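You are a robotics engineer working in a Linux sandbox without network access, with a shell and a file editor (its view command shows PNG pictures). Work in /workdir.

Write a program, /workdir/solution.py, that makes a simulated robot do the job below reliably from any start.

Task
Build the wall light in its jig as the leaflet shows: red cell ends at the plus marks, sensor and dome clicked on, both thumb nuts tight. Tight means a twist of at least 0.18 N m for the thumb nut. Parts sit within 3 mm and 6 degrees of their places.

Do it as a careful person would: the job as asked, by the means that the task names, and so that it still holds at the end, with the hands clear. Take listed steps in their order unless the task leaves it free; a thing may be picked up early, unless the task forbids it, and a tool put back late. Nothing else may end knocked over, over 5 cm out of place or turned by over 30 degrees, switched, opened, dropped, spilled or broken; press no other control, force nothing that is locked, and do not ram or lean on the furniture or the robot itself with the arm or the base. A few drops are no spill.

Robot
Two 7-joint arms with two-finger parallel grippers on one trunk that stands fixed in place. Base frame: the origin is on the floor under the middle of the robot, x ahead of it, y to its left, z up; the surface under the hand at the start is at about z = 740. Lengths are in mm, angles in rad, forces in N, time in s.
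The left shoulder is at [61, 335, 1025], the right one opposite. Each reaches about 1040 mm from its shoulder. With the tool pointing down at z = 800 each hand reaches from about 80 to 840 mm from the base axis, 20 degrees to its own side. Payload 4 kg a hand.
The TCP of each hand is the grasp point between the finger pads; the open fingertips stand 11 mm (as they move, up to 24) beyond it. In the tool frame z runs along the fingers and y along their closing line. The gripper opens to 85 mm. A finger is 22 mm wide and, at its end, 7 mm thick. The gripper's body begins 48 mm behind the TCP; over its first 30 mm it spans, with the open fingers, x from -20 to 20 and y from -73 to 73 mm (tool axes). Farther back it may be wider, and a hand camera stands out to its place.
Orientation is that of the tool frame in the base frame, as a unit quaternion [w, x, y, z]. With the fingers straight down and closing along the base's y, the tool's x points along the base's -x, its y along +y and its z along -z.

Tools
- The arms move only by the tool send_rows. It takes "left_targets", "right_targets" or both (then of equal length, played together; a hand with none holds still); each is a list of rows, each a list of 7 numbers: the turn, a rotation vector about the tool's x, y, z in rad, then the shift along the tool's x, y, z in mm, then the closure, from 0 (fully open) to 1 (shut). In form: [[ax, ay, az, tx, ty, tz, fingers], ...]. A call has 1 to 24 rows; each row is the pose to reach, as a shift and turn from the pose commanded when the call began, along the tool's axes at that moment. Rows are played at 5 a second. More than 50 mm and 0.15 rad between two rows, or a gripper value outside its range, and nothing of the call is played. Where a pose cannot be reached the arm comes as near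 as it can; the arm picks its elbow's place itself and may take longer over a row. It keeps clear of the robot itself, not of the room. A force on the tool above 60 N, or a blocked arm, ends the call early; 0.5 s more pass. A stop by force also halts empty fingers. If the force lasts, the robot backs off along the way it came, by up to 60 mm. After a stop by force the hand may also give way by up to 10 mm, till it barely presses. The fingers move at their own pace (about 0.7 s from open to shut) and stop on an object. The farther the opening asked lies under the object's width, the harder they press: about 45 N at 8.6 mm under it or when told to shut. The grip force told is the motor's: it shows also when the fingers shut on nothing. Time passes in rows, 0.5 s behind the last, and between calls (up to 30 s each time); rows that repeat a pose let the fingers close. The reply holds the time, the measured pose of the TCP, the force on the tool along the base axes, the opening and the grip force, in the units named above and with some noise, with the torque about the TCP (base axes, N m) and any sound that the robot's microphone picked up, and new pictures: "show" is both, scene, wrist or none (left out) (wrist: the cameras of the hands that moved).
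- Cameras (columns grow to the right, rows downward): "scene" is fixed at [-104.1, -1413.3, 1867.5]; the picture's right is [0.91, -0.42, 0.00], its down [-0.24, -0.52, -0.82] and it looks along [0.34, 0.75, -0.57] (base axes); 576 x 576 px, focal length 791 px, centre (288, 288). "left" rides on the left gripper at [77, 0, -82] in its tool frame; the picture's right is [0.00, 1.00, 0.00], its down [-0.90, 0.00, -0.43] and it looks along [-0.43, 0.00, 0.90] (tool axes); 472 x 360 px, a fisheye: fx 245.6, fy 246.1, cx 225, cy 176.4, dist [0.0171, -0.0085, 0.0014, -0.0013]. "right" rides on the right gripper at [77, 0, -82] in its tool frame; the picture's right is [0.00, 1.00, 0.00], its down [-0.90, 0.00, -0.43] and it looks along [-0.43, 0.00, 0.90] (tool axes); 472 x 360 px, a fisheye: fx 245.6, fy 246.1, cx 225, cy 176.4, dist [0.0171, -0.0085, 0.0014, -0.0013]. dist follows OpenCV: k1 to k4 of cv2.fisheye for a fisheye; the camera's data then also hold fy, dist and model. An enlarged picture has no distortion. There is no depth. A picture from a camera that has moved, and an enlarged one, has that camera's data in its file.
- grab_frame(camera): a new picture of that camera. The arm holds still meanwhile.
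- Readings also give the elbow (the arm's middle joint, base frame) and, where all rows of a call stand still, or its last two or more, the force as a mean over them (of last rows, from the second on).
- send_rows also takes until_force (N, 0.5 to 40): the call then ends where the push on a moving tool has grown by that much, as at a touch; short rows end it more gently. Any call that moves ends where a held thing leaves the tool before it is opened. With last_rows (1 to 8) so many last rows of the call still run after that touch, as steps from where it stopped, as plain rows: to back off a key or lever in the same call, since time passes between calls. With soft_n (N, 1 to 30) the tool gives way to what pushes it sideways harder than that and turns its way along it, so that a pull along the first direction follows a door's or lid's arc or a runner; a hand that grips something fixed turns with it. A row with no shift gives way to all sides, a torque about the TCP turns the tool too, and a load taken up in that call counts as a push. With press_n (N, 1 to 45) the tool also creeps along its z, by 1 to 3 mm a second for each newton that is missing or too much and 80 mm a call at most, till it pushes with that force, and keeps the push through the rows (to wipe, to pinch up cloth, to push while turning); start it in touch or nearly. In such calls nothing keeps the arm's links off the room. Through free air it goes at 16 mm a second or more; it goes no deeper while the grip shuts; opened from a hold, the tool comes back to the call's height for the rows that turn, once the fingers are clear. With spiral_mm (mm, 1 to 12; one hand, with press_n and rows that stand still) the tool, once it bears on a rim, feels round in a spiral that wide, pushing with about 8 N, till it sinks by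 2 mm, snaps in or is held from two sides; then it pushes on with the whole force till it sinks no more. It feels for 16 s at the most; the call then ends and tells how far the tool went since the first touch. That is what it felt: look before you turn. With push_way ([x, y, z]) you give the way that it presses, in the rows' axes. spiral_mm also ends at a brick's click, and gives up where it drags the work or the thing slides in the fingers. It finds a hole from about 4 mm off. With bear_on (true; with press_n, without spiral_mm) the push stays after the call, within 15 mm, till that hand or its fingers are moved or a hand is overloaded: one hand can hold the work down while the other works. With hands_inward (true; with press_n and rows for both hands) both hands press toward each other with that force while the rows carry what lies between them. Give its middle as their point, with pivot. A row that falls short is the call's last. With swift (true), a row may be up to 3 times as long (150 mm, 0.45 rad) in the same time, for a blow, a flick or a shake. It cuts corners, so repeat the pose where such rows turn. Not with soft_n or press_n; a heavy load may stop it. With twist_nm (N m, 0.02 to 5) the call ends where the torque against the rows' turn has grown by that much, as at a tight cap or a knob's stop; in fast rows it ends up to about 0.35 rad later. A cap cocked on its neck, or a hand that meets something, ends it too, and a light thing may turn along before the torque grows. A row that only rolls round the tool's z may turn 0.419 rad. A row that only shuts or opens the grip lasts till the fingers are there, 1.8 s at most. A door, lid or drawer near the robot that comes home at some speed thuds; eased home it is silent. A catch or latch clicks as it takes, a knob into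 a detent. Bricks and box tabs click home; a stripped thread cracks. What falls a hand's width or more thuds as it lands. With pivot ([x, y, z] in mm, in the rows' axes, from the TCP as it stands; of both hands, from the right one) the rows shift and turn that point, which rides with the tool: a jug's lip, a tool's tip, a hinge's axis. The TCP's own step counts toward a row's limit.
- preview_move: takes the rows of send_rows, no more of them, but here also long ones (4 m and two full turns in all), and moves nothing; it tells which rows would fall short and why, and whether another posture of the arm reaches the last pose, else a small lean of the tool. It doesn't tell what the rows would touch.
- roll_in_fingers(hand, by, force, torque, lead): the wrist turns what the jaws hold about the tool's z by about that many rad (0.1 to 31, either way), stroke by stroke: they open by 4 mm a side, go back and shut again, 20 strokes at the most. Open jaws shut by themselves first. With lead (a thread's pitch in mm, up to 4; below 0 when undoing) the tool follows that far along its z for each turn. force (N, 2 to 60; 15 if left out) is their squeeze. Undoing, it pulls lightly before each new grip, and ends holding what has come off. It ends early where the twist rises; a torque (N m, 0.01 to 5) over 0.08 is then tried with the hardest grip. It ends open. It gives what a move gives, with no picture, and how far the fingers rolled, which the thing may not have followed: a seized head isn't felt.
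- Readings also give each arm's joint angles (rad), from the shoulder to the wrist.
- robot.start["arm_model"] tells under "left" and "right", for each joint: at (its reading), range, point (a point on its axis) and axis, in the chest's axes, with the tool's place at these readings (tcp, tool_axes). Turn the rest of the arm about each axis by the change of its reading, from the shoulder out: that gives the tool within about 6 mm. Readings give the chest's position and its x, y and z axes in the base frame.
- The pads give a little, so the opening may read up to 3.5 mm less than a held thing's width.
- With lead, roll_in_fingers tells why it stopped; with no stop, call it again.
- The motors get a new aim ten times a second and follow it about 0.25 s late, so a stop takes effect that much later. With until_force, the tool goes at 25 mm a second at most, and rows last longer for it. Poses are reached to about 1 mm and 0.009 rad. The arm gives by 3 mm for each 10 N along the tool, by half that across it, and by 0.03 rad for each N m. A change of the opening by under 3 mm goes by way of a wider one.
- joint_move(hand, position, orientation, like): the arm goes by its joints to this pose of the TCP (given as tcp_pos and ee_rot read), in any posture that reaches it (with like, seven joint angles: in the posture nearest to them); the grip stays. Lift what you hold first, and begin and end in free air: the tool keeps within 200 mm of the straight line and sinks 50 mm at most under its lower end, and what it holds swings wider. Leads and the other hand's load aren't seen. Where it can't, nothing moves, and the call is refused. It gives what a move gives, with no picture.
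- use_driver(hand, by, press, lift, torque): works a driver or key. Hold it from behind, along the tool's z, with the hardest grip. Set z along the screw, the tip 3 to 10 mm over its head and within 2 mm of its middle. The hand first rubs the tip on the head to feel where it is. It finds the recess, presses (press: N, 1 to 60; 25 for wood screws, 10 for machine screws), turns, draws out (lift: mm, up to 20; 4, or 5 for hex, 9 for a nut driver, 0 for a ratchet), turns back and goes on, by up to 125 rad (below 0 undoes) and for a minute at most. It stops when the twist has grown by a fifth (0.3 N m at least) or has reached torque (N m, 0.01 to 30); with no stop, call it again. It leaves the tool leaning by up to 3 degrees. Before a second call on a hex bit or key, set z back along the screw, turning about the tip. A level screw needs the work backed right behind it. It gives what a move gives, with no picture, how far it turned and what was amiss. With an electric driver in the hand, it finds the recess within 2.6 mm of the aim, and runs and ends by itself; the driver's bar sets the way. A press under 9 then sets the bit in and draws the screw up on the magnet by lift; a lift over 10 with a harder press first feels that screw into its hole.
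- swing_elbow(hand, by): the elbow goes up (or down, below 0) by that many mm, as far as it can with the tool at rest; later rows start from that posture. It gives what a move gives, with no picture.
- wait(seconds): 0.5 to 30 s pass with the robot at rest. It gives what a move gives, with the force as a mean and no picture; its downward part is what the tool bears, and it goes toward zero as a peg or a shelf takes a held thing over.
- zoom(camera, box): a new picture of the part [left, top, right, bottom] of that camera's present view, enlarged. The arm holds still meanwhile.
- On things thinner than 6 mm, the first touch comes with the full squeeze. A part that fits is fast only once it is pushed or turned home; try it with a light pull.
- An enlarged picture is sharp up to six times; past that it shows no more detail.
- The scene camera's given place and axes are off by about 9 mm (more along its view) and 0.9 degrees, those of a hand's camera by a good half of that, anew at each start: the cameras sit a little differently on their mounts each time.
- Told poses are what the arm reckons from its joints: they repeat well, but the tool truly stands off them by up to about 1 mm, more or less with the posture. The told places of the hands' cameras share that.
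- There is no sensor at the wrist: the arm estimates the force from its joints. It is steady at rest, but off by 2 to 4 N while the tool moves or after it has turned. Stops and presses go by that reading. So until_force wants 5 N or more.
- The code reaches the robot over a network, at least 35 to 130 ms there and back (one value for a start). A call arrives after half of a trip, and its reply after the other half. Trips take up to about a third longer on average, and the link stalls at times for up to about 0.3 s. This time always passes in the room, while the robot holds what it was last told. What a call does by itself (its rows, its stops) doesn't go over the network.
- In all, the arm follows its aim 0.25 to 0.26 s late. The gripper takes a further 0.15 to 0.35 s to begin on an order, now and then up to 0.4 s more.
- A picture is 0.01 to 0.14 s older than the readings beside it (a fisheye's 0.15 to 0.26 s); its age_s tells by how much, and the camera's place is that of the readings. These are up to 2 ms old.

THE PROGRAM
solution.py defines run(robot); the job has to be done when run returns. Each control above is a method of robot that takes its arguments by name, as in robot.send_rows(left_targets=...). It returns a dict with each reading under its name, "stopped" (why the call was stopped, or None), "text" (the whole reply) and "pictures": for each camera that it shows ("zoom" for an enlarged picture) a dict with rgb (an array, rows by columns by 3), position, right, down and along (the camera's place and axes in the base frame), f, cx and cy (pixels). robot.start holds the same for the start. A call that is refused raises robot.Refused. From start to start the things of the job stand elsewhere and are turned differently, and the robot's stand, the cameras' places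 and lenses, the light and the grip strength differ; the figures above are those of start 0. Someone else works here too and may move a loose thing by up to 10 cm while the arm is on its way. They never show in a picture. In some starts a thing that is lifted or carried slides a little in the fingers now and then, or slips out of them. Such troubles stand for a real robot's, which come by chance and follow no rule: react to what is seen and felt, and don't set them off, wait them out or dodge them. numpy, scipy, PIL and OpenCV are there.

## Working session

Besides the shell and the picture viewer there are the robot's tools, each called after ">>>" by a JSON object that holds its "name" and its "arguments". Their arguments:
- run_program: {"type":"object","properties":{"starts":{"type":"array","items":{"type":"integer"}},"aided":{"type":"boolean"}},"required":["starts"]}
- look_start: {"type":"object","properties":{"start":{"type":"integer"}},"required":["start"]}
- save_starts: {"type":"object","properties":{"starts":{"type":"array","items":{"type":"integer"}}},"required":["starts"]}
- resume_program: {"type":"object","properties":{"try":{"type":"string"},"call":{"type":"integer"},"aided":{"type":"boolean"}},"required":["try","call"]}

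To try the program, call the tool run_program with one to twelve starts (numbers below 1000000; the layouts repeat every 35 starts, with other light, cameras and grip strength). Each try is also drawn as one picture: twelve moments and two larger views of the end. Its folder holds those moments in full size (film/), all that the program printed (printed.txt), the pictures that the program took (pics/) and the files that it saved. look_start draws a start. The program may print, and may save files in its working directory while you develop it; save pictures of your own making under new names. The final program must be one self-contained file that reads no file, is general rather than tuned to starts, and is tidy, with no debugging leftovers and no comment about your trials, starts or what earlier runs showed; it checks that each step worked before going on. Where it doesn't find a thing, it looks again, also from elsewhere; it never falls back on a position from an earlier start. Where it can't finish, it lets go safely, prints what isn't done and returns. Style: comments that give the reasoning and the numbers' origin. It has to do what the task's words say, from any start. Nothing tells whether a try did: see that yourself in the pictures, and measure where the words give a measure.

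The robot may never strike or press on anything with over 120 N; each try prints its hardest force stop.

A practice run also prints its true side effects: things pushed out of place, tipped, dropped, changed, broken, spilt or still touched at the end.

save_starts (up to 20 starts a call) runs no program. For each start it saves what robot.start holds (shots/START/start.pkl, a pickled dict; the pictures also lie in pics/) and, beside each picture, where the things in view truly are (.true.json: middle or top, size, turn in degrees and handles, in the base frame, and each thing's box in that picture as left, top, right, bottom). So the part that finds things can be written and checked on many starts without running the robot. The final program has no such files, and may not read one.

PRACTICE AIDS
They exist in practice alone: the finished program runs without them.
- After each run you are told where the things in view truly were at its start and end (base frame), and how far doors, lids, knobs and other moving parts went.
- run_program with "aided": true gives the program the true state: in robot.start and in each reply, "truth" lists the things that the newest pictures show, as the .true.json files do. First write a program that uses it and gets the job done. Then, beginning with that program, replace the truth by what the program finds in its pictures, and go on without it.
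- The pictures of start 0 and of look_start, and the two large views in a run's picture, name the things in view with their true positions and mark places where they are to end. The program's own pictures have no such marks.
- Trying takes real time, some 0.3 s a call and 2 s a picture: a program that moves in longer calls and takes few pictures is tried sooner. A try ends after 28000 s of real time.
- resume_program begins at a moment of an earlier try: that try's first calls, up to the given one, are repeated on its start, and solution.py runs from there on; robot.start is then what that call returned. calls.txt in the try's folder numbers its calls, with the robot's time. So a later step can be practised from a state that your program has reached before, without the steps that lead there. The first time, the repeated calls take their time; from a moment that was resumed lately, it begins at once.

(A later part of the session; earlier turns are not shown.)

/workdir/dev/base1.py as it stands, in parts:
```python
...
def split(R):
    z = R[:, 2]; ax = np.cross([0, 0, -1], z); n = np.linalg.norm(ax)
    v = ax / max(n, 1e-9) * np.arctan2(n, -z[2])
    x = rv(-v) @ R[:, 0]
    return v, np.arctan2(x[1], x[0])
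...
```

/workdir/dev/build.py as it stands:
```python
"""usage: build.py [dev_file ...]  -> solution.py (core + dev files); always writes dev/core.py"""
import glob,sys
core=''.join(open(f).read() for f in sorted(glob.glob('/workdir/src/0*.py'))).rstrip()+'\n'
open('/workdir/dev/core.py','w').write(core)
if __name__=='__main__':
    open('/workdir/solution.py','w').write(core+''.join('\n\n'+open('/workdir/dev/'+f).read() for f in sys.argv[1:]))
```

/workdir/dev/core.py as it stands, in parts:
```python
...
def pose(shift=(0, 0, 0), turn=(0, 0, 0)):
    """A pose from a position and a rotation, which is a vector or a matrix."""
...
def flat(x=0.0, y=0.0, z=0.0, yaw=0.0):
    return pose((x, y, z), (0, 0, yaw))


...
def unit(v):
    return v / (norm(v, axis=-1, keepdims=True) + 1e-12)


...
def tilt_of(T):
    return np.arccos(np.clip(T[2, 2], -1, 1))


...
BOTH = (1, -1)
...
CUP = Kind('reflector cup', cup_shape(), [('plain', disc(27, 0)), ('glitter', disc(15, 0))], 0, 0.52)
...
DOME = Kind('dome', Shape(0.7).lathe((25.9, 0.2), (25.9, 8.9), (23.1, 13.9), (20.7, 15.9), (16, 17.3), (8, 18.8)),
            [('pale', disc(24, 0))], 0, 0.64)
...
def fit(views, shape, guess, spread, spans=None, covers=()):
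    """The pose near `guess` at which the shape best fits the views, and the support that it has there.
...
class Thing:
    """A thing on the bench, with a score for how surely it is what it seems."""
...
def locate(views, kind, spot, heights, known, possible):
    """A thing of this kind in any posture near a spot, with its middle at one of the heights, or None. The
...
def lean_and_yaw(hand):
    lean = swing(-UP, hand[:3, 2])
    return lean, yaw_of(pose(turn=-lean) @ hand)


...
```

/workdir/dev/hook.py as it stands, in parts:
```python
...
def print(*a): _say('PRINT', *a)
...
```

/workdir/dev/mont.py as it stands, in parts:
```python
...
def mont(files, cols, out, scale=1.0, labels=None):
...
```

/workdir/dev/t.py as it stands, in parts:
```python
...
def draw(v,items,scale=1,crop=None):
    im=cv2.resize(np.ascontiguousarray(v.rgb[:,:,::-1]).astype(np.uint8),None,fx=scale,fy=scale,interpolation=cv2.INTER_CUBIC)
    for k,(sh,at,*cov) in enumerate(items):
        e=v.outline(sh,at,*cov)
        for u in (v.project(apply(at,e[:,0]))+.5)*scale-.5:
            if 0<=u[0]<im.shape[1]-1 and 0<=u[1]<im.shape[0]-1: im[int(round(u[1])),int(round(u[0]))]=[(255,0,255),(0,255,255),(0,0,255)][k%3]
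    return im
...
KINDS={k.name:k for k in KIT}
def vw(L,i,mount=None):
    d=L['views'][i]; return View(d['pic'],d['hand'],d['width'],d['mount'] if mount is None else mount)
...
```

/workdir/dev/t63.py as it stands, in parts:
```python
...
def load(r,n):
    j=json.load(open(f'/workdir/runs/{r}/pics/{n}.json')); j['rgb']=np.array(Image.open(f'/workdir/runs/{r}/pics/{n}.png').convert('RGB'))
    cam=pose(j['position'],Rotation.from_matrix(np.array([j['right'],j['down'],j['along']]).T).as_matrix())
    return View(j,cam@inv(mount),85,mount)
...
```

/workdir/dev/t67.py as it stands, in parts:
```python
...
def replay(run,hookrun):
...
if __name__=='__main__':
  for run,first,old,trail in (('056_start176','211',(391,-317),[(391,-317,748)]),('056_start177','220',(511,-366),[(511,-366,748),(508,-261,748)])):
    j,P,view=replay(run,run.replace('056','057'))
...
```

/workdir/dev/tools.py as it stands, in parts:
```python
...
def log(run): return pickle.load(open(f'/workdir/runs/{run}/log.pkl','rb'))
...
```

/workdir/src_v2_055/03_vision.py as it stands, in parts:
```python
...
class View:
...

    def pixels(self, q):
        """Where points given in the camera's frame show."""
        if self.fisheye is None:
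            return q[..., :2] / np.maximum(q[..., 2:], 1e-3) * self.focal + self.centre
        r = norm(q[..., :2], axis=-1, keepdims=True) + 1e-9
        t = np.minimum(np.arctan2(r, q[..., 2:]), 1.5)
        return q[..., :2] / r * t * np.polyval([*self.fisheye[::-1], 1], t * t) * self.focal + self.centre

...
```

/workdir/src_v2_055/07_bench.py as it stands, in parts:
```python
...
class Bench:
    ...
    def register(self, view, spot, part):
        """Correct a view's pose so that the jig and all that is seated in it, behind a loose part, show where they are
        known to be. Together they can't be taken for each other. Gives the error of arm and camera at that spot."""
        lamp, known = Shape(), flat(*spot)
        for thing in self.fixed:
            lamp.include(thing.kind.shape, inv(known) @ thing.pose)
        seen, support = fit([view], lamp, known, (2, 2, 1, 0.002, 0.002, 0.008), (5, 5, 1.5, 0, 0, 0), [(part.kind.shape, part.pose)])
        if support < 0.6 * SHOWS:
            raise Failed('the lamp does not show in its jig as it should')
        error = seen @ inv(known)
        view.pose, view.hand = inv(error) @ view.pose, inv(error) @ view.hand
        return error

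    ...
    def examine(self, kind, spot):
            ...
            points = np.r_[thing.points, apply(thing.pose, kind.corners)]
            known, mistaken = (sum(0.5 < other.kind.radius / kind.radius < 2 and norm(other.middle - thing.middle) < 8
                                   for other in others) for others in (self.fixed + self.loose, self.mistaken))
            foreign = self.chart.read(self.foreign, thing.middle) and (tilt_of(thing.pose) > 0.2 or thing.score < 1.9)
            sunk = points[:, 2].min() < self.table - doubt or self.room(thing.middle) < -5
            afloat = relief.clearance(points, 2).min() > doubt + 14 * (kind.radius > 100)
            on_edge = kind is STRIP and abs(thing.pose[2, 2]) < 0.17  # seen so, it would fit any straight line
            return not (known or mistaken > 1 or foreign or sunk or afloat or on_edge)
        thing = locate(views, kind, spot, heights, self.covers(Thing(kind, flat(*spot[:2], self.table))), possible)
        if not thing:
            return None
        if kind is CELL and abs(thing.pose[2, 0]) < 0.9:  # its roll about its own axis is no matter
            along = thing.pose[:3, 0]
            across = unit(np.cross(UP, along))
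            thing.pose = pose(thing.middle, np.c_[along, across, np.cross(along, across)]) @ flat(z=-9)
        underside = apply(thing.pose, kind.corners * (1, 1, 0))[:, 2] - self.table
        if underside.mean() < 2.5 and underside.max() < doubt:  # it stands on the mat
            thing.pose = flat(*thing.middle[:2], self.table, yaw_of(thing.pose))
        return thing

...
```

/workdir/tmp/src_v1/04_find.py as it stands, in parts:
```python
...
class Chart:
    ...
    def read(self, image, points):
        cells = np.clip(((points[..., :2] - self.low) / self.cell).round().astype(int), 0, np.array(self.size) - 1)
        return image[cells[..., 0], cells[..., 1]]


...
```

```bash
cd /workdir/dev; cat t.py | head -40; cat > t69.py <<'E'
from t import *
ims=[]
for run,ks in (('054_start151',(92,93)),('054_start148',(92,93)),('054_start148',(86,87))):
    L=log(run)
    for k in ks:
        f=L['fits'][k]; ims.append(draw(vw(L,f['view']),[(DOME.shape,f['at'])]))
mont([ims[i] for i in (0,2,4,1,3,5)],3,'/workdir/tmp/m.png',1)
E
python t69.py; for f in ../runs/05[0-7]*/out.txt; do grep -B2 "hold d=" $f | grep -A2 -m1 "fit.* dome" | awk -v f=$(echo $f | cut -d/ -f3) '{l[NR]=$0} END{split(l[1],a,"dome"); split(l[2],b,"dome"); print f, a[2], "|", b[2]}'; done | sed 's/ z=[0-9.]*//g' | awk '{split($2,m,"="); print m[2], $0}' | sort -n | cut -d' ' -f2- | head -40
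```

```text
import build
from core import *
import core, pickle, time, sys, json
from tools import log, truth, mont
np.set_printoptions(suppress=True, precision=3, linewidth=200)
S12=(0,1,3,6,9,10,13,18,23,26,27,32)
def oldview(d,m=None): return View(d,pose(d['tp'],d['tR']),d['w'],NOM if m is None else m)
def draw(v,items,scale=1,crop=None):
    im=cv2.resize(np.ascontiguousarray(v.rgb[:,:,::-1]).astype(np.uint8),None,fx=scale,fy=scale,interpolation=cv2.INTER_CUBIC)
    for k,(sh,at,*cov) in enumerate(items):
        e=v.outline(sh,at,*cov)
        for u in (v.project(apply(at,e[:,0]))+.5)*scale-.5:
            if 0<=u[0]<im.shape[1]-1 and 0<=u[1]<im.shape[0]-1: im[int(round(u[1])),int(round(u[0]))]=[(255,0,255),(0,255,255),(0,0,255)][k%3]
    return im
NOM=pose([77,0,-82],Rotation.from_matrix(np.array([[0,1,0],[-.903,0,-.43],[-.43,0,.903]]).T).as_matrix())
def padfix(d): return mount_from_pads(oldview(d))
KINDS={k.name:k for k in KIT}
def vw(L,i,mount=None):
    d=L['views'][i]; return View(d['pic'],d['hand'],d['width'],d['mount'] if mount is None else mount)
def covers_of(f):
    j=Job.__new__(Job); j.fixed=[Thing(KINDS[n],p) for n,p in f['others']]; j.loose=[]; return j.covers(Thing(KINDS[f['kind']],f['guess']))
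def showviews(run,ids,cols=4,scale=1,out='/workdir/tmp/m.png',marks=True):
    L=log(run); ims=[]
    for i in ids: ims.append(draw(vw(L,i),[(KINDS[f['kind']].shape,f['at'],covers_of(f)) for f in L['fits'] if f['view']==i and marks],scale))
    mont(ims,cols,out,1,[str(i) for i in ids])
class Replay:
    class Refused(Exception): pass
    def __init__(s,run): L=log(run); s.start=L['start']; s.calls=list(L['calls'])
    def __getattr__(s,n):
        def g(**k):
            m,_,r=s.calls.pop(0); assert m==n,(m,n); return r
        return g
054_start151  m=0.40 d=[0.25 0.13 0.55] [0 0 0] |  m=0.71 d=[1.62 0.41 2.66] [ 29 -13   0]
052_start132  m=0.44 d=[ 0.11 -0.06  0.15] [0 0 0] |  m=0.53 d=[0.81 0.12 1.47] [32  6  0]
051_start116  m=0.47 d=[0.28 0.05 0.45] [0 0 0] |  m=0.66 d=[0.81 0.02 1.8 ] [-39 -39   0]
052_start131  m=0.50 d=[0.13 0.14 0.02] [0 0 0] |  m=0.51 d=[0.23 0.22 0.21] [24 -6  0]
051_start114  m=0.51 d=[0.15 0.06 0.27] [-1  0  0] |  m=0.65 d=[ 0.23 -0.04  0.06] [-30 -39   0]
054_start154  m=0.51 d=[ 0.23  0.06 -0.86] [0 0 0] |  m=0.53 d=[-0.62  0.07 -2.19] [12 -4  0]
050_start100  m=0.52 d=[ 0.04  0.02 -0.04] [0 0 0] |  m=0.54 d=[ 0.1  -0.04  0.05] [-15  -1   0]
050_start104  m=0.52 d=[-0.36 -0.07 -0.35] [0 0 0] |  m=0.52 d=[-0.64  0.   -0.69] [13  5  0]
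050_start105  m=0.52 d=[-0.11  0.09 -0.12] [0 0 0] |  m=0.53 d=[-0.08  0.13 -0.15] [ 9 -7  0]
051_start119  m=0.52 d=[-0.23  0.04 -0.25] [0 0 0] |  m=0.55 d=[-0.32  0.11 -0.32] [12  6  0]
052_start135  m=0.52 d=[-0.25 -0.02 -0.24] [0 0 0] |  m=0.55 d=[-0.39 -0.1  -0.39] [-15   0   0]
053_start142  m=0.52 d=[-0.41  0.02 -0.56] [0 0 0] |  m=0.58 d=[-1.49  0.27 -2.05] [2 5 0]
054_start156  m=0.52 d=[-0.5   0.08 -0.42] [0 0 0] |  m=0.60 d=[-0.9   0.   -1.09] [-14  -9   0]
051_start113  m=0.53 d=[0.06 0.02 0.23] [0 0 0] |  m=0.55 d=[ 1.01 -0.15  0.94] [  3 -55   0]
051_start115  m=0.53 d=[ 0.3  -0.06  0.45] [0 0 0] |  m=0.61 d=[ 0.55 -0.17  0.73] [-31  -1   0]
051_start121  m=0.53 d=[ 0.47 -0.07  0.62] [0 0 0] |  m=0.58 d=[ 0.68 -0.16  0.83] [-22  -6   0]
052_start134  m=0.53 d=[0.35 0.01 0.55] [0 0 0] |  m=0.56 d=[ 1.68 -0.18  1.46] [  18 -101    0]
057_start177  m=0.53 d=[-0.56 -0.   -0.73] [0 0 0] |  m=0.56 d=[-1.07 -0.07 -1.84] [ -5 -23   0]
052_start129  m=0.54 d=[-0.79  0.02 -0.72] [0 0 0] |  m=0.55 d=[-1.73  0.08 -1.59] [-7 14  0]
053_start136  m=0.54 d=[0.25 0.03 0.58] [0 0 0] |  m=0.67 d=[ 0.55 -0.11  1.47] [-29 -19   0]
054_start149  m=0.54 d=[0.15 0.02 0.46] [-1  0  0] |  m=0.73 d=[ 0.32 -0.12  1.15] [-40   4   0]
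054_start153  m=0.54 d=[-0.03  0.05 -0.06] [0 0 0] |  m=0.56 d=[0.2  0.09 0.05] [ 19 -24   0]
051_start118  m=0.55 d=[-0.04  0.01 -0.1 ] [0 0 0] |  m=0.57 d=[-0.01 -0.06 -0.06] [-13  -2   0]
054_start148  m=0.55 d=[0.36 0.11 0.53] [0 0 0] |  m=0.60 d=[0.62 0.19 0.88] [22  5  0]
050_start101  m=0.56 d=[-0.06 -0.26  0.5 ] [1 0 0] |  m=0.71 d=[0.42 0.14 1.43] [50 -8  0]
050_start107  m=0.56 d=[-0.12  0.04 -0.18] [0 0 0] |  m=0.57 d=[-0.06 -0.01 -0.22] [-13 -15   0]
051_start120  m=0.56 d=[0.32 0.06 0.32] [0 0 0] |  m=0.55 d=[0.44 0.08 0.54] [ 5 -7  0]
052_start124  m=0.57 d=[ 0.29 -0.08  0.51] [0 0 0] |  m=0.66 d=[ 0.79 -0.13  1.86] [-33  51   0]
052_start125  m=0.57 d=[-0.29  0.05 -0.35] [0 0 0] |  m=0.59 d=[ 0.77 -0.15  0.26] [  7 -86   0]
052_start130  m=0.57 d=[0.19 0.04 0.27] [0 0 0] |  m=0.64 d=[ 0.33 -0.02  0.57] [-27   1   0]
054_start141  m=0.57 d=[-0.2  -0.01 -0.28] [0 0 0] |  m=0.61 d=[ 0.12 -0.09 -0.34] [ -1 -49   0]
054_start157  m=0.57 d=[-0.14  0.03 -0.24] [0 0 0] |  m=0.60 d=[ 0.18  0.13 -0.13] [ 25 -39   0]
050_start109  m=0.58 d=[ 0.44 -0.03 -0.39] [0 0 0] |  m=0.60 d=[ 0.44  0.11 -0.13] [25 20  0]
051_start112  m=0.58 d=[-0.25  0.01 -0.2 ] [0 0 0] |  m=0.61 d=[-0.28  0.08 -0.24] [20 -4  0]
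051_start117  m=0.58 d=[-0.15  0.   -0.19] [0 0 0] |  m=0.59 d=[-0.04 -0.04 -0.21] [-16 -21   0]
051_start122  m=0.58 d=[0.24 0.01 0.29] [0 0 0] |  m=0.60 d=[ 0.34 -0.06  0.48] [-18   6   0]
054_start152  m=0.58 d=[-0.2   0.09 -0.29] [0 0 0] |  m=0.59 d=[-0.17  0.15 -0.32] [ 21 -12   0]
054_start155  m=0.58 d=[0.17 0.04 0.26] [-1  0  0] |  m=0.61 d=[ 0.29 -0.16  0.17] [-26 -24   0]
050_start103  m=0.59 d=[-0.43 -0.   -0.46] [0 0 0] |  m=0.60 d=[-0.63  0.02 -0.71] [9 3 0]
050_start106  m=0.59 d=[0.06 0.   0.08] [0 0 0] |  m=0.61 d=[0.01 0.07 0.15] [12 16  0]
```

View /workdir/tmp/m.png

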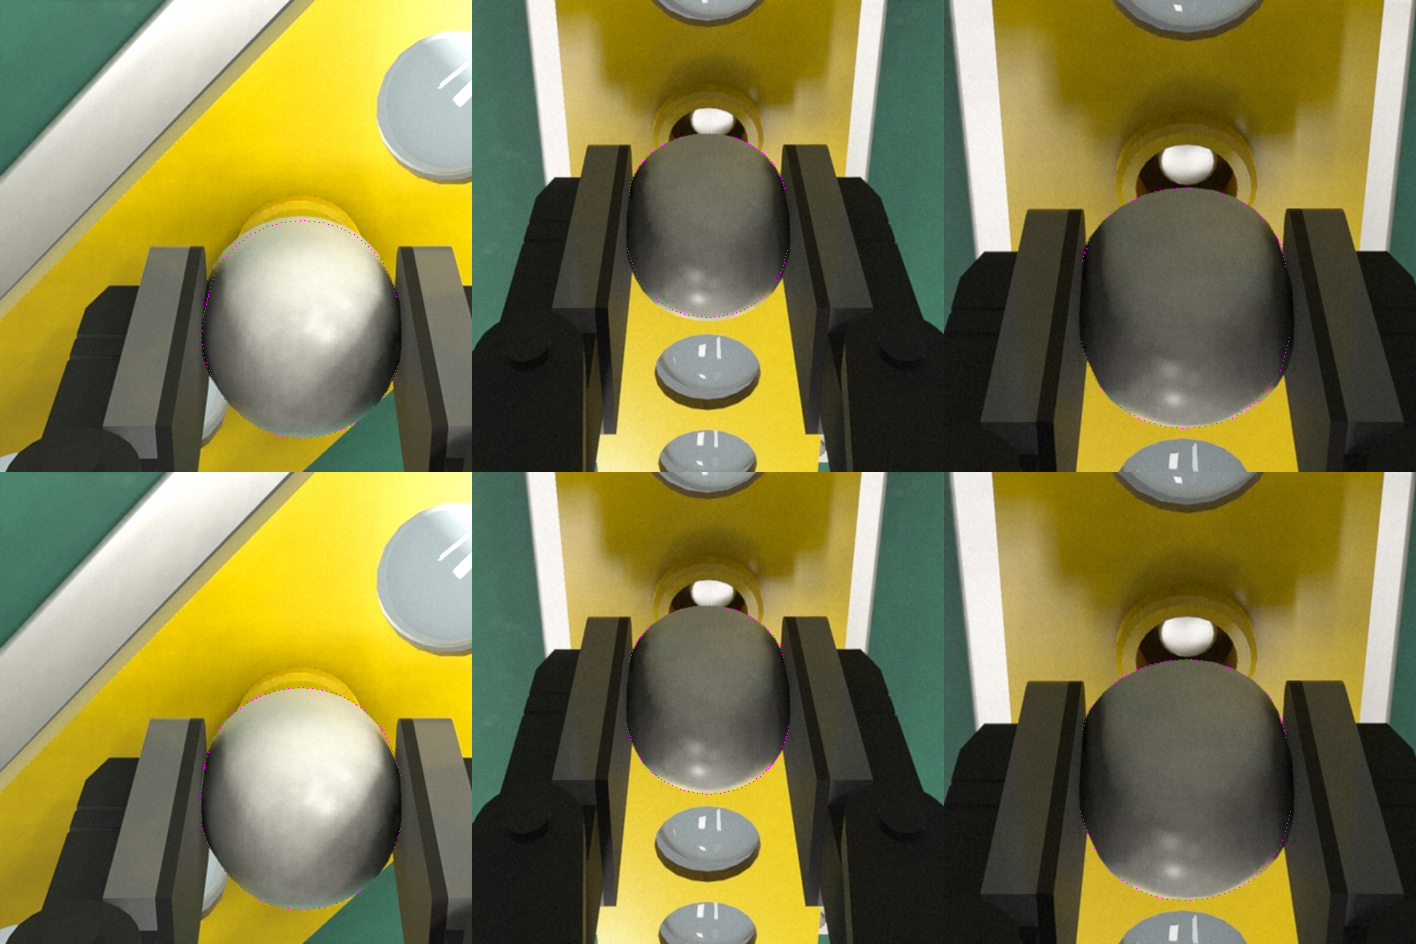

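```bash
cd /workdir; cp src_v2_055/04_find.py src/04_find.py; cd dev; cat > t70.py <<'E'
"""How far the two views of each exam disagree."""
from t import *
import glob
from t67 import replay
def report(name,kind,at,vs):
    r=[fit([v],kind.shape,at,(5,5,0.3,0.001,0.001,0.001),(6,6,0,0,0,0)) for v in vs]
    base=(vs[1].pose-vs[0].pose)[:3,3]; d=(r[1][0]-r[0][0])[:3,3]; u=unit(base)
    print(f'{name} {kind.name:14s} {at[:2,3].round()} base={norm(base):.0f} along={d@u:.1f} across={np.cross(u,d)[2]:.1f} dz={d@u/norm(base)*270:.1f} sup={r[0][1]:.2f},{r[1][1]:.2f} yaws={[round(np.degrees(lean_and_yaw(v.hand)[1])) for v in vs]}')
X=[]
for run,ns,xy in (('056_start176',('213','215'),(460,-310)),('056_start177',('222','224'),(509,-261))):
    j,P,view=replay(run,run.replace('056','057'))
    vs=[view(j.arms[1],f'/workdir/runs/{run}/pics/{n}_zoom.png',85) for n in ns]; X.append((run,xy,vs))
    report(run,CUP,flat(*xy,740),vs)
pickle.dump(X,open('/workdir/tmp/cups.pkl','wb'))
for f in sorted(glob.glob('/workdir/runs/05*/log.pkl')):
    run=f.split('/')[-2]
    if 'EXAMINE' not in open(f[:-7]+'out.txt').read(): continue
    L=pickle.load(open(f,'rb'))
    for k,e in enumerate(L['exams']):
        if e['at'] is not None and KINDS[e['kind']].radius<60 and tilt_of(e['at'])<0.01: report(f"{run}#{k} {''.join(L['views'][i]['side'][0] for i in e['views'])}",KINDS[e['kind']],e['at'],[vw(L,i) for i in e['views']])
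E
python t70.py | grep -v -E "^jig|^mount"
```

```text
056_start176 reflector cup  [ 460. -310.] base=145 along=4.0 across=0.5 dz=7.5 sup=0.73,0.72 yaws=[30, -60]
056_start177 reflector cup  [ 509. -261.] base=142 along=-1.1 across=-0.4 dz=-2.1 sup=0.74,0.75 yaws=[-60, 30]
050_start100#0 rr dome           [423.   0.] base=150 along=-0.3 across=-0.7 dz=-0.5 sup=0.84,0.85 yaws=[90, 0]
050_start101#0 ll sensor         [471. -37.] base=147 along=-0.6 across=0.1 dz=-1.1 sup=0.75,0.80 yaws=[60, -30]
050_start101#1 rr lens           [ 736. -109.] base=150 along=0.2 across=0.0 dz=0.4 sup=0.86,0.89 yaws=[90, 0]
050_start102#1 ll cell           [474. 311.] base=141 along=0.1 across=-0.0 dz=0.1 sup=0.65,0.70 yaws=[-90, 0]
050_start102#2 ll cell           [474. 310.] base=141 along=0.0 across=-0.3 dz=0.1 sup=0.65,0.70 yaws=[-90, 0]
050_start102#3 ll thumb nut      [419.  -0.] base=140 along=-1.2 across=-0.2 dz=-2.3 sup=0.59,0.59 yaws=[-30, 60]
050_start104#0 ll cell           [416.  22.] base=142 along=-0.8 across=-0.4 dz=-1.5 sup=0.66,0.71 yaws=[60, -30]
050_start105#0 ll driver board   [419. 136.] base=140 along=0.1 across=-0.9 dz=0.3 sup=0.44,0.50 yaws=[30, -60]
050_start108#0 ll cell           [503. 196.] base=158 along=-0.3 across=-0.5 dz=-0.5 sup=0.69,0.68 yaws=[-90, 0]
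050_start108#1 rr reflector cup  [ 363. -126.] base=143 along=-0.9 across=-1.4 dz=-1.7 sup=0.78,0.74 yaws=[0, 90]
050_start108#2 rr reflector cup  [381. -48.] base=145 along=-0.7 across=-1.1 dz=-1.4 sup=0.71,0.78 yaws=[60, -30]
050_start108#4 rr dome           [733. -12.] base=144 along=-0.3 across=-0.7 dz=-0.6 sup=0.86,0.85 yaws=[60, 150]
050_start111#0 ll driver board   [441. 390.] base=141 along=-0.4 across=-0.1 dz=-0.8 sup=0.47,0.45 yaws=[-60, 30]
051_start112#0 ll driver board   [769. 384.] base=140 along=0.1 across=-0.1 dz=0.1 sup=0.49,0.43 yaws=[-120, -30]
051_start114#0 rr reflector cup  [ 489. -211.] base=152 along=-1.1 across=0.2 dz=-1.9 sup=0.73,0.77 yaws=[60, 150]
051_start123#0 ll driver board   [577. 397.] base=143 along=0.0 across=-0.5 dz=0.1 sup=0.42,0.44 yaws=[60, -30]
052_start125#0 ll cell           [684. 509.] base=191 along=-0.6 across=-0.2 dz=-0.8 sup=0.68,0.68 yaws=[-60, 90]
052_start126#0 ll cell           [463. 198.] base=140 along=-0.1 across=-0.4 dz=-0.2 sup=0.65,0.65 yaws=[-60, 30]
052_start127#0 ll thumb nut      [583. 338.] base=147 along=-0.5 across=-0.7 dz=-1.0 sup=0.57,0.55 yaws=[0, 90]
052_start128#0 ll reflector cup  [436. 126.] base=150 along=0.4 across=-0.9 dz=0.7 sup=0.76,0.80 yaws=[90, 0]
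052_start128#1 rr reflector cup  [ 563. -174.] base=151 along=1.0 across=-1.1 dz=1.8 sup=0.73,0.73 yaws=[0, 90]
052_start129#0 ll cell           [600.  21.] base=143 along=1.2 across=0.1 dz=2.3 sup=0.68,0.69 yaws=[-90, 0]
052_start131#0 rr reflector cup  [ 746. -178.] base=143 along=0.8 across=-0.0 dz=1.4 sup=0.68,0.74 yaws=[30, -60]
052_start131#1 rr thumb nut      [ 537. -188.] base=143 along=0.6 across=-0.5 dz=1.2 sup=0.59,0.59 yaws=[90, 0]
052_start131#2 ll thumb nut      [709. 454.] base=203 along=-0.3 across=-0.4 dz=-0.5 sup=0.48,0.58 yaws=[-90, 120]
052_start132#1 ll sensor         [710. 361.] base=197 along=-0.8 across=-0.5 dz=-1.1 sup=0.62,0.75 yaws=[90, -60]
052_start132#2 ll sensor         [671. 194.] base=143 along=-0.1 across=-0.2 dz=-0.2 sup=0.80,0.75 yaws=[-90, 0]
052_start132#3 rr reflector cup  [ 476. -274.] base=142 along=0.2 across=-0.5 dz=0.3 sup=0.73,0.72 yaws=[30, 120]
052_start132#4 ll lens           [448.  -5.] base=144 along=-0.6 across=-0.5 dz=-1.1 sup=0.81,0.77 yaws=[-90, 0]
052_start132#5 rr dome           [418.   0.] base=142 along=0.5 across=-1.1 dz=0.9 sup=0.83,0.83 yaws=[90, 0]
052_start133#0 rr reflector cup  [414. -62.] base=146 along=-0.1 across=-0.3 dz=-0.2 sup=0.67,0.78 yaws=[60, -30]
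052_start134#2 ll thumb nut      [850. 246.] base=196 along=-0.6 across=-1.1 dz=-0.8 sup=0.55,0.56 yaws=[60, -90]
052_start135#0 rr reflector cup  [ 394. -126.] base=142 along=-0.2 across=-0.1 dz=-0.4 sup=0.70,0.78 yaws=[60, -30]
053_start136#0 ll cell           [436. 287.] base=147 along=-0.1 across=-0.3 dz=-0.2 sup=0.67,0.64 yaws=[-30, 60]
053_start136#1 rr thumb nut      [ 676. -249.] base=146 along=0.4 across=0.1 dz=0.7 sup=0.57,0.56 yaws=[0, 90]
053_start136#2 ll thumb nut      [718. 122.] base=143 along=-0.4 across=-0.7 dz=-0.7 sup=0.58,0.57 yaws=[120, -30]
053_start137#0 ll driver board   [411. 245.] base=152 along=-0.3 across=-0.5 dz=-0.6 sup=0.53,0.51 yaws=[0, -90]
053_start139#0 rr dome           [ 660. -274.] base=152 along=0.0 across=-0.7 dz=0.1 sup=0.85,0.85 yaws=[90, 0]
053_start142#0 rr thumb nut      [440.  55.] base=148 along=0.2 across=0.1 dz=0.4 sup=0.57,0.58 yaws=[0, -90]
053_start145#0 rr lens           [ 458. -217.] base=148 along=0.5 across=0.2 dz=0.9 sup=0.86,0.81 yaws=[-30, 60]
053_start146#1 ll cell           [392. 275.] base=157 along=-0.7 across=-0.1 dz=-1.2 sup=0.64,0.65 yaws=[-30, 60]
053_start146#2 rr thumb nut      [ 559. -270.] base=154 along=-0.4 across=-1.3 dz=-0.7 sup=0.56,0.56 yaws=[0, -90]
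054_start141#0 ll cell           [320. 507.] base=158 along=-0.7 across=-0.3 dz=-1.1 sup=0.73,0.73 yaws=[-60, 30]
054_start148#0 ll driver board   [703. 572.] base=132 along=-0.1 across=0.2 dz=-0.1 sup=0.46,0.55 yaws=[-120, -120]
054_start148#1 rr dome           [470.  -0.] base=148 along=0.6 across=-1.0 dz=1.0 sup=0.85,0.84 yaws=[90, 0]
054_start150#0 ll cell           [612. 110.] base=153 along=-0.6 across=0.3 dz=-1.0 sup=0.71,0.68 yaws=[90, 0]
054_start151#0 ll cell           [387. 131.] base=155 along=-0.6 across=-0.0 dz=-1.0 sup=0.71,0.73 yaws=[30, -60]
054_start152#0 ll sensor         [656. 122.] base=147 along=-0.4 across=-0.3 dz=-0.8 sup=0.73,0.79 yaws=[0, -90]
054_start154#1 ll cell           [464. 218.] base=140 along=-0.8 across=-0.5 dz=-1.5 sup=0.62,0.61 yaws=[-30, 60]
054_start154#2 ll reflector cup  [387.   6.] base=140 along=-0.5 across=-0.0 dz=-1.0 sup=0.74,0.76 yaws=[-90, 0]
054_start155#0 ll reflector cup  [737. -79.] base=188 along=0.1 across=-0.2 dz=0.2 sup=0.77,0.63 yaws=[90, -150]
054_start158#0 ll cell           [468. 191.] base=131 along=0.2 across=-0.2 dz=0.4 sup=0.69,0.73 yaws=[90, 0]
054_start158#1 ll thumb nut      [704. 285.] base=160 along=0.1 across=0.0 dz=0.1 sup=0.55,0.53 yaws=[-60, 60]
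057_start177#0 rr lens           [420. -17.] base=144 along=0.4 across=-0.6 dz=0.8 sup=0.75,0.72 yaws=[90, 0]
057_start177#1 ll thumb nut      [419.  -1.] base=152 along=-0.3 across=-0.3 dz=-0.5 sup=0.58,0.59 yaws=[-30, 60]
```

```bash
cd /workdir; python - <<'E'
def sub(p,old,new):
    s=open(p).read(); assert s.count(old)==1,(p,old); open(p,'w').write(s.replace(old,new))
sub('src/03_vision.py','''    def pixels(self, q):
''','''    def correct(self, change):
        self.pose, self.hand = change @ self.pose, change @ self.hand

    def pixels(self, q):
''')
sub('src/07_bench.py','''        view.pose, view.hand = inv(error) @ view.pose, inv(error) @ view.hand
''','''        view.correct(inv(error))
''')
sub('src/07_bench.py','''        thing = locate(views, kind, spot, heights, self.covers(Thing(kind, flat(*spot[:2], self.table))), possible)
        if not thing:
            return None
''','''        # The camera's two places may be some 3 mm nearer together or farther apart than reckoned, which falsifies heights.
        apart, covers = unit((views[1].pose - views[0].pose)[:3, 3]), self.covers(Thing(kind, flat(*spot[:2], self.table)))
        for step in (0, 1.5, -3):
            for view, side in zip(views, BOTH):
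                view.correct(pose(side * step * apart))
            if thing := locate(views, kind, spot, heights, covers, possible):
                break
        else:
            return None
''')
E
cd dev; python -c "import build"; python t67.py | grep -E "found|rejected"; OMP_NUM_THREADS=1 OPENBLAS_NUM_THREADS=1 timeout 540 python t68.py 46
```

```text
found [ 461.11 -309.72  748.05]
found [ 510.917 -261.348  748.05 ]
046_start48 1 sensor [651. 114. 748.] was [651.  111.5 750.1] tilt=148 m=1.50 now [651.  111.8 749.5] tilt=142 m=1.16
046_start48 2 sensor [468.  50. 748.] was [468.3  47.6 752.4] tilt=94 m=1.50 now [466.6  50.5 749.3] tilt=86 m=1.06
046_start42 2 lamp strip [610.  25. 755.] was [608.4  31.3 738.9] tilt=4 m=1.50 now [608.4  31.3 743.1] tilt=0 m=1.41
046_start56 3 lamp strip [662. 101. 748.] was None now [664.4  95.7 758.7] tilt=70 m=1.09
046_start56 4 lamp strip [713. 149. 748.] was None now [663.6  95.7 760.5] tilt=68 m=0.97
047_start56 0 lamp strip [714. 189. 748.] was [762.3 118.4 766.2] tilt=112 m=1.50 now [767.8 101.3 763.9] tilt=68 m=1.11
046_start56 5 lamp strip [533.  65. 746.] was [553.3  98.9 793.6] tilt=162 m=1.50 now None
047_start56 1 lamp strip [715. 148. 748.] was None now [663.8  95.8 762.5] tilt=69 m=0.93
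047_start56 2 lamp strip [662. 104. 748.] was [659.4  95.7 759.6] tilt=112 m=1.50 now [664.4  95.7 758.3] tilt=70 m=1.07
052_start134 0 thumb nut [851. 246. 748.] was None now [849.2 246.4 747.5] tilt=0 m=0.70
```

```bash
cd /workdir/dev; pkill -f t68.py; OMP_NUM_THREADS=1 OPENBLAS_NUM_THREADS=1 timeout 400 python t68.py 53; python build.py; cd ..; cp -r src src_v2_058; diff tmp/final_055.py solution.py; md5sum solution.py
```

```text
33 of 33 same
395a396,398
>     def correct(self, change):
>         self.pose, self.hand = change @ self.pose, change @ self.hand
> 
1359c1362
<         view.pose, view.hand = inv(error) @ view.pose, inv(error) @ view.hand
---
>         view.correct(inv(error))
1480,1481c1483,1490
<         thing = locate(views, kind, spot, heights, self.covers(Thing(kind, flat(*spot[:2], self.table))), possible)
<         if not thing:
---
>         # The camera's two places may be some 3 mm nearer together or farther apart than reckoned, which falsifies heights.
>         apart, covers = unit((views[1].pose - views[0].pose)[:3, 3]), self.covers(Thing(kind, flat(*spot[:2], self.table)))
>         for step in (0, 1.5, -3):
>             for view, side in zip(views, BOTH):
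>                 view.correct(pose(side * step * apart))
>             if thing := locate(views, kind, spot, heights, covers, possible):
>                 break
>         else:
7dd7fc2b1521e661f98ff02d92166ca1  solution.py
```

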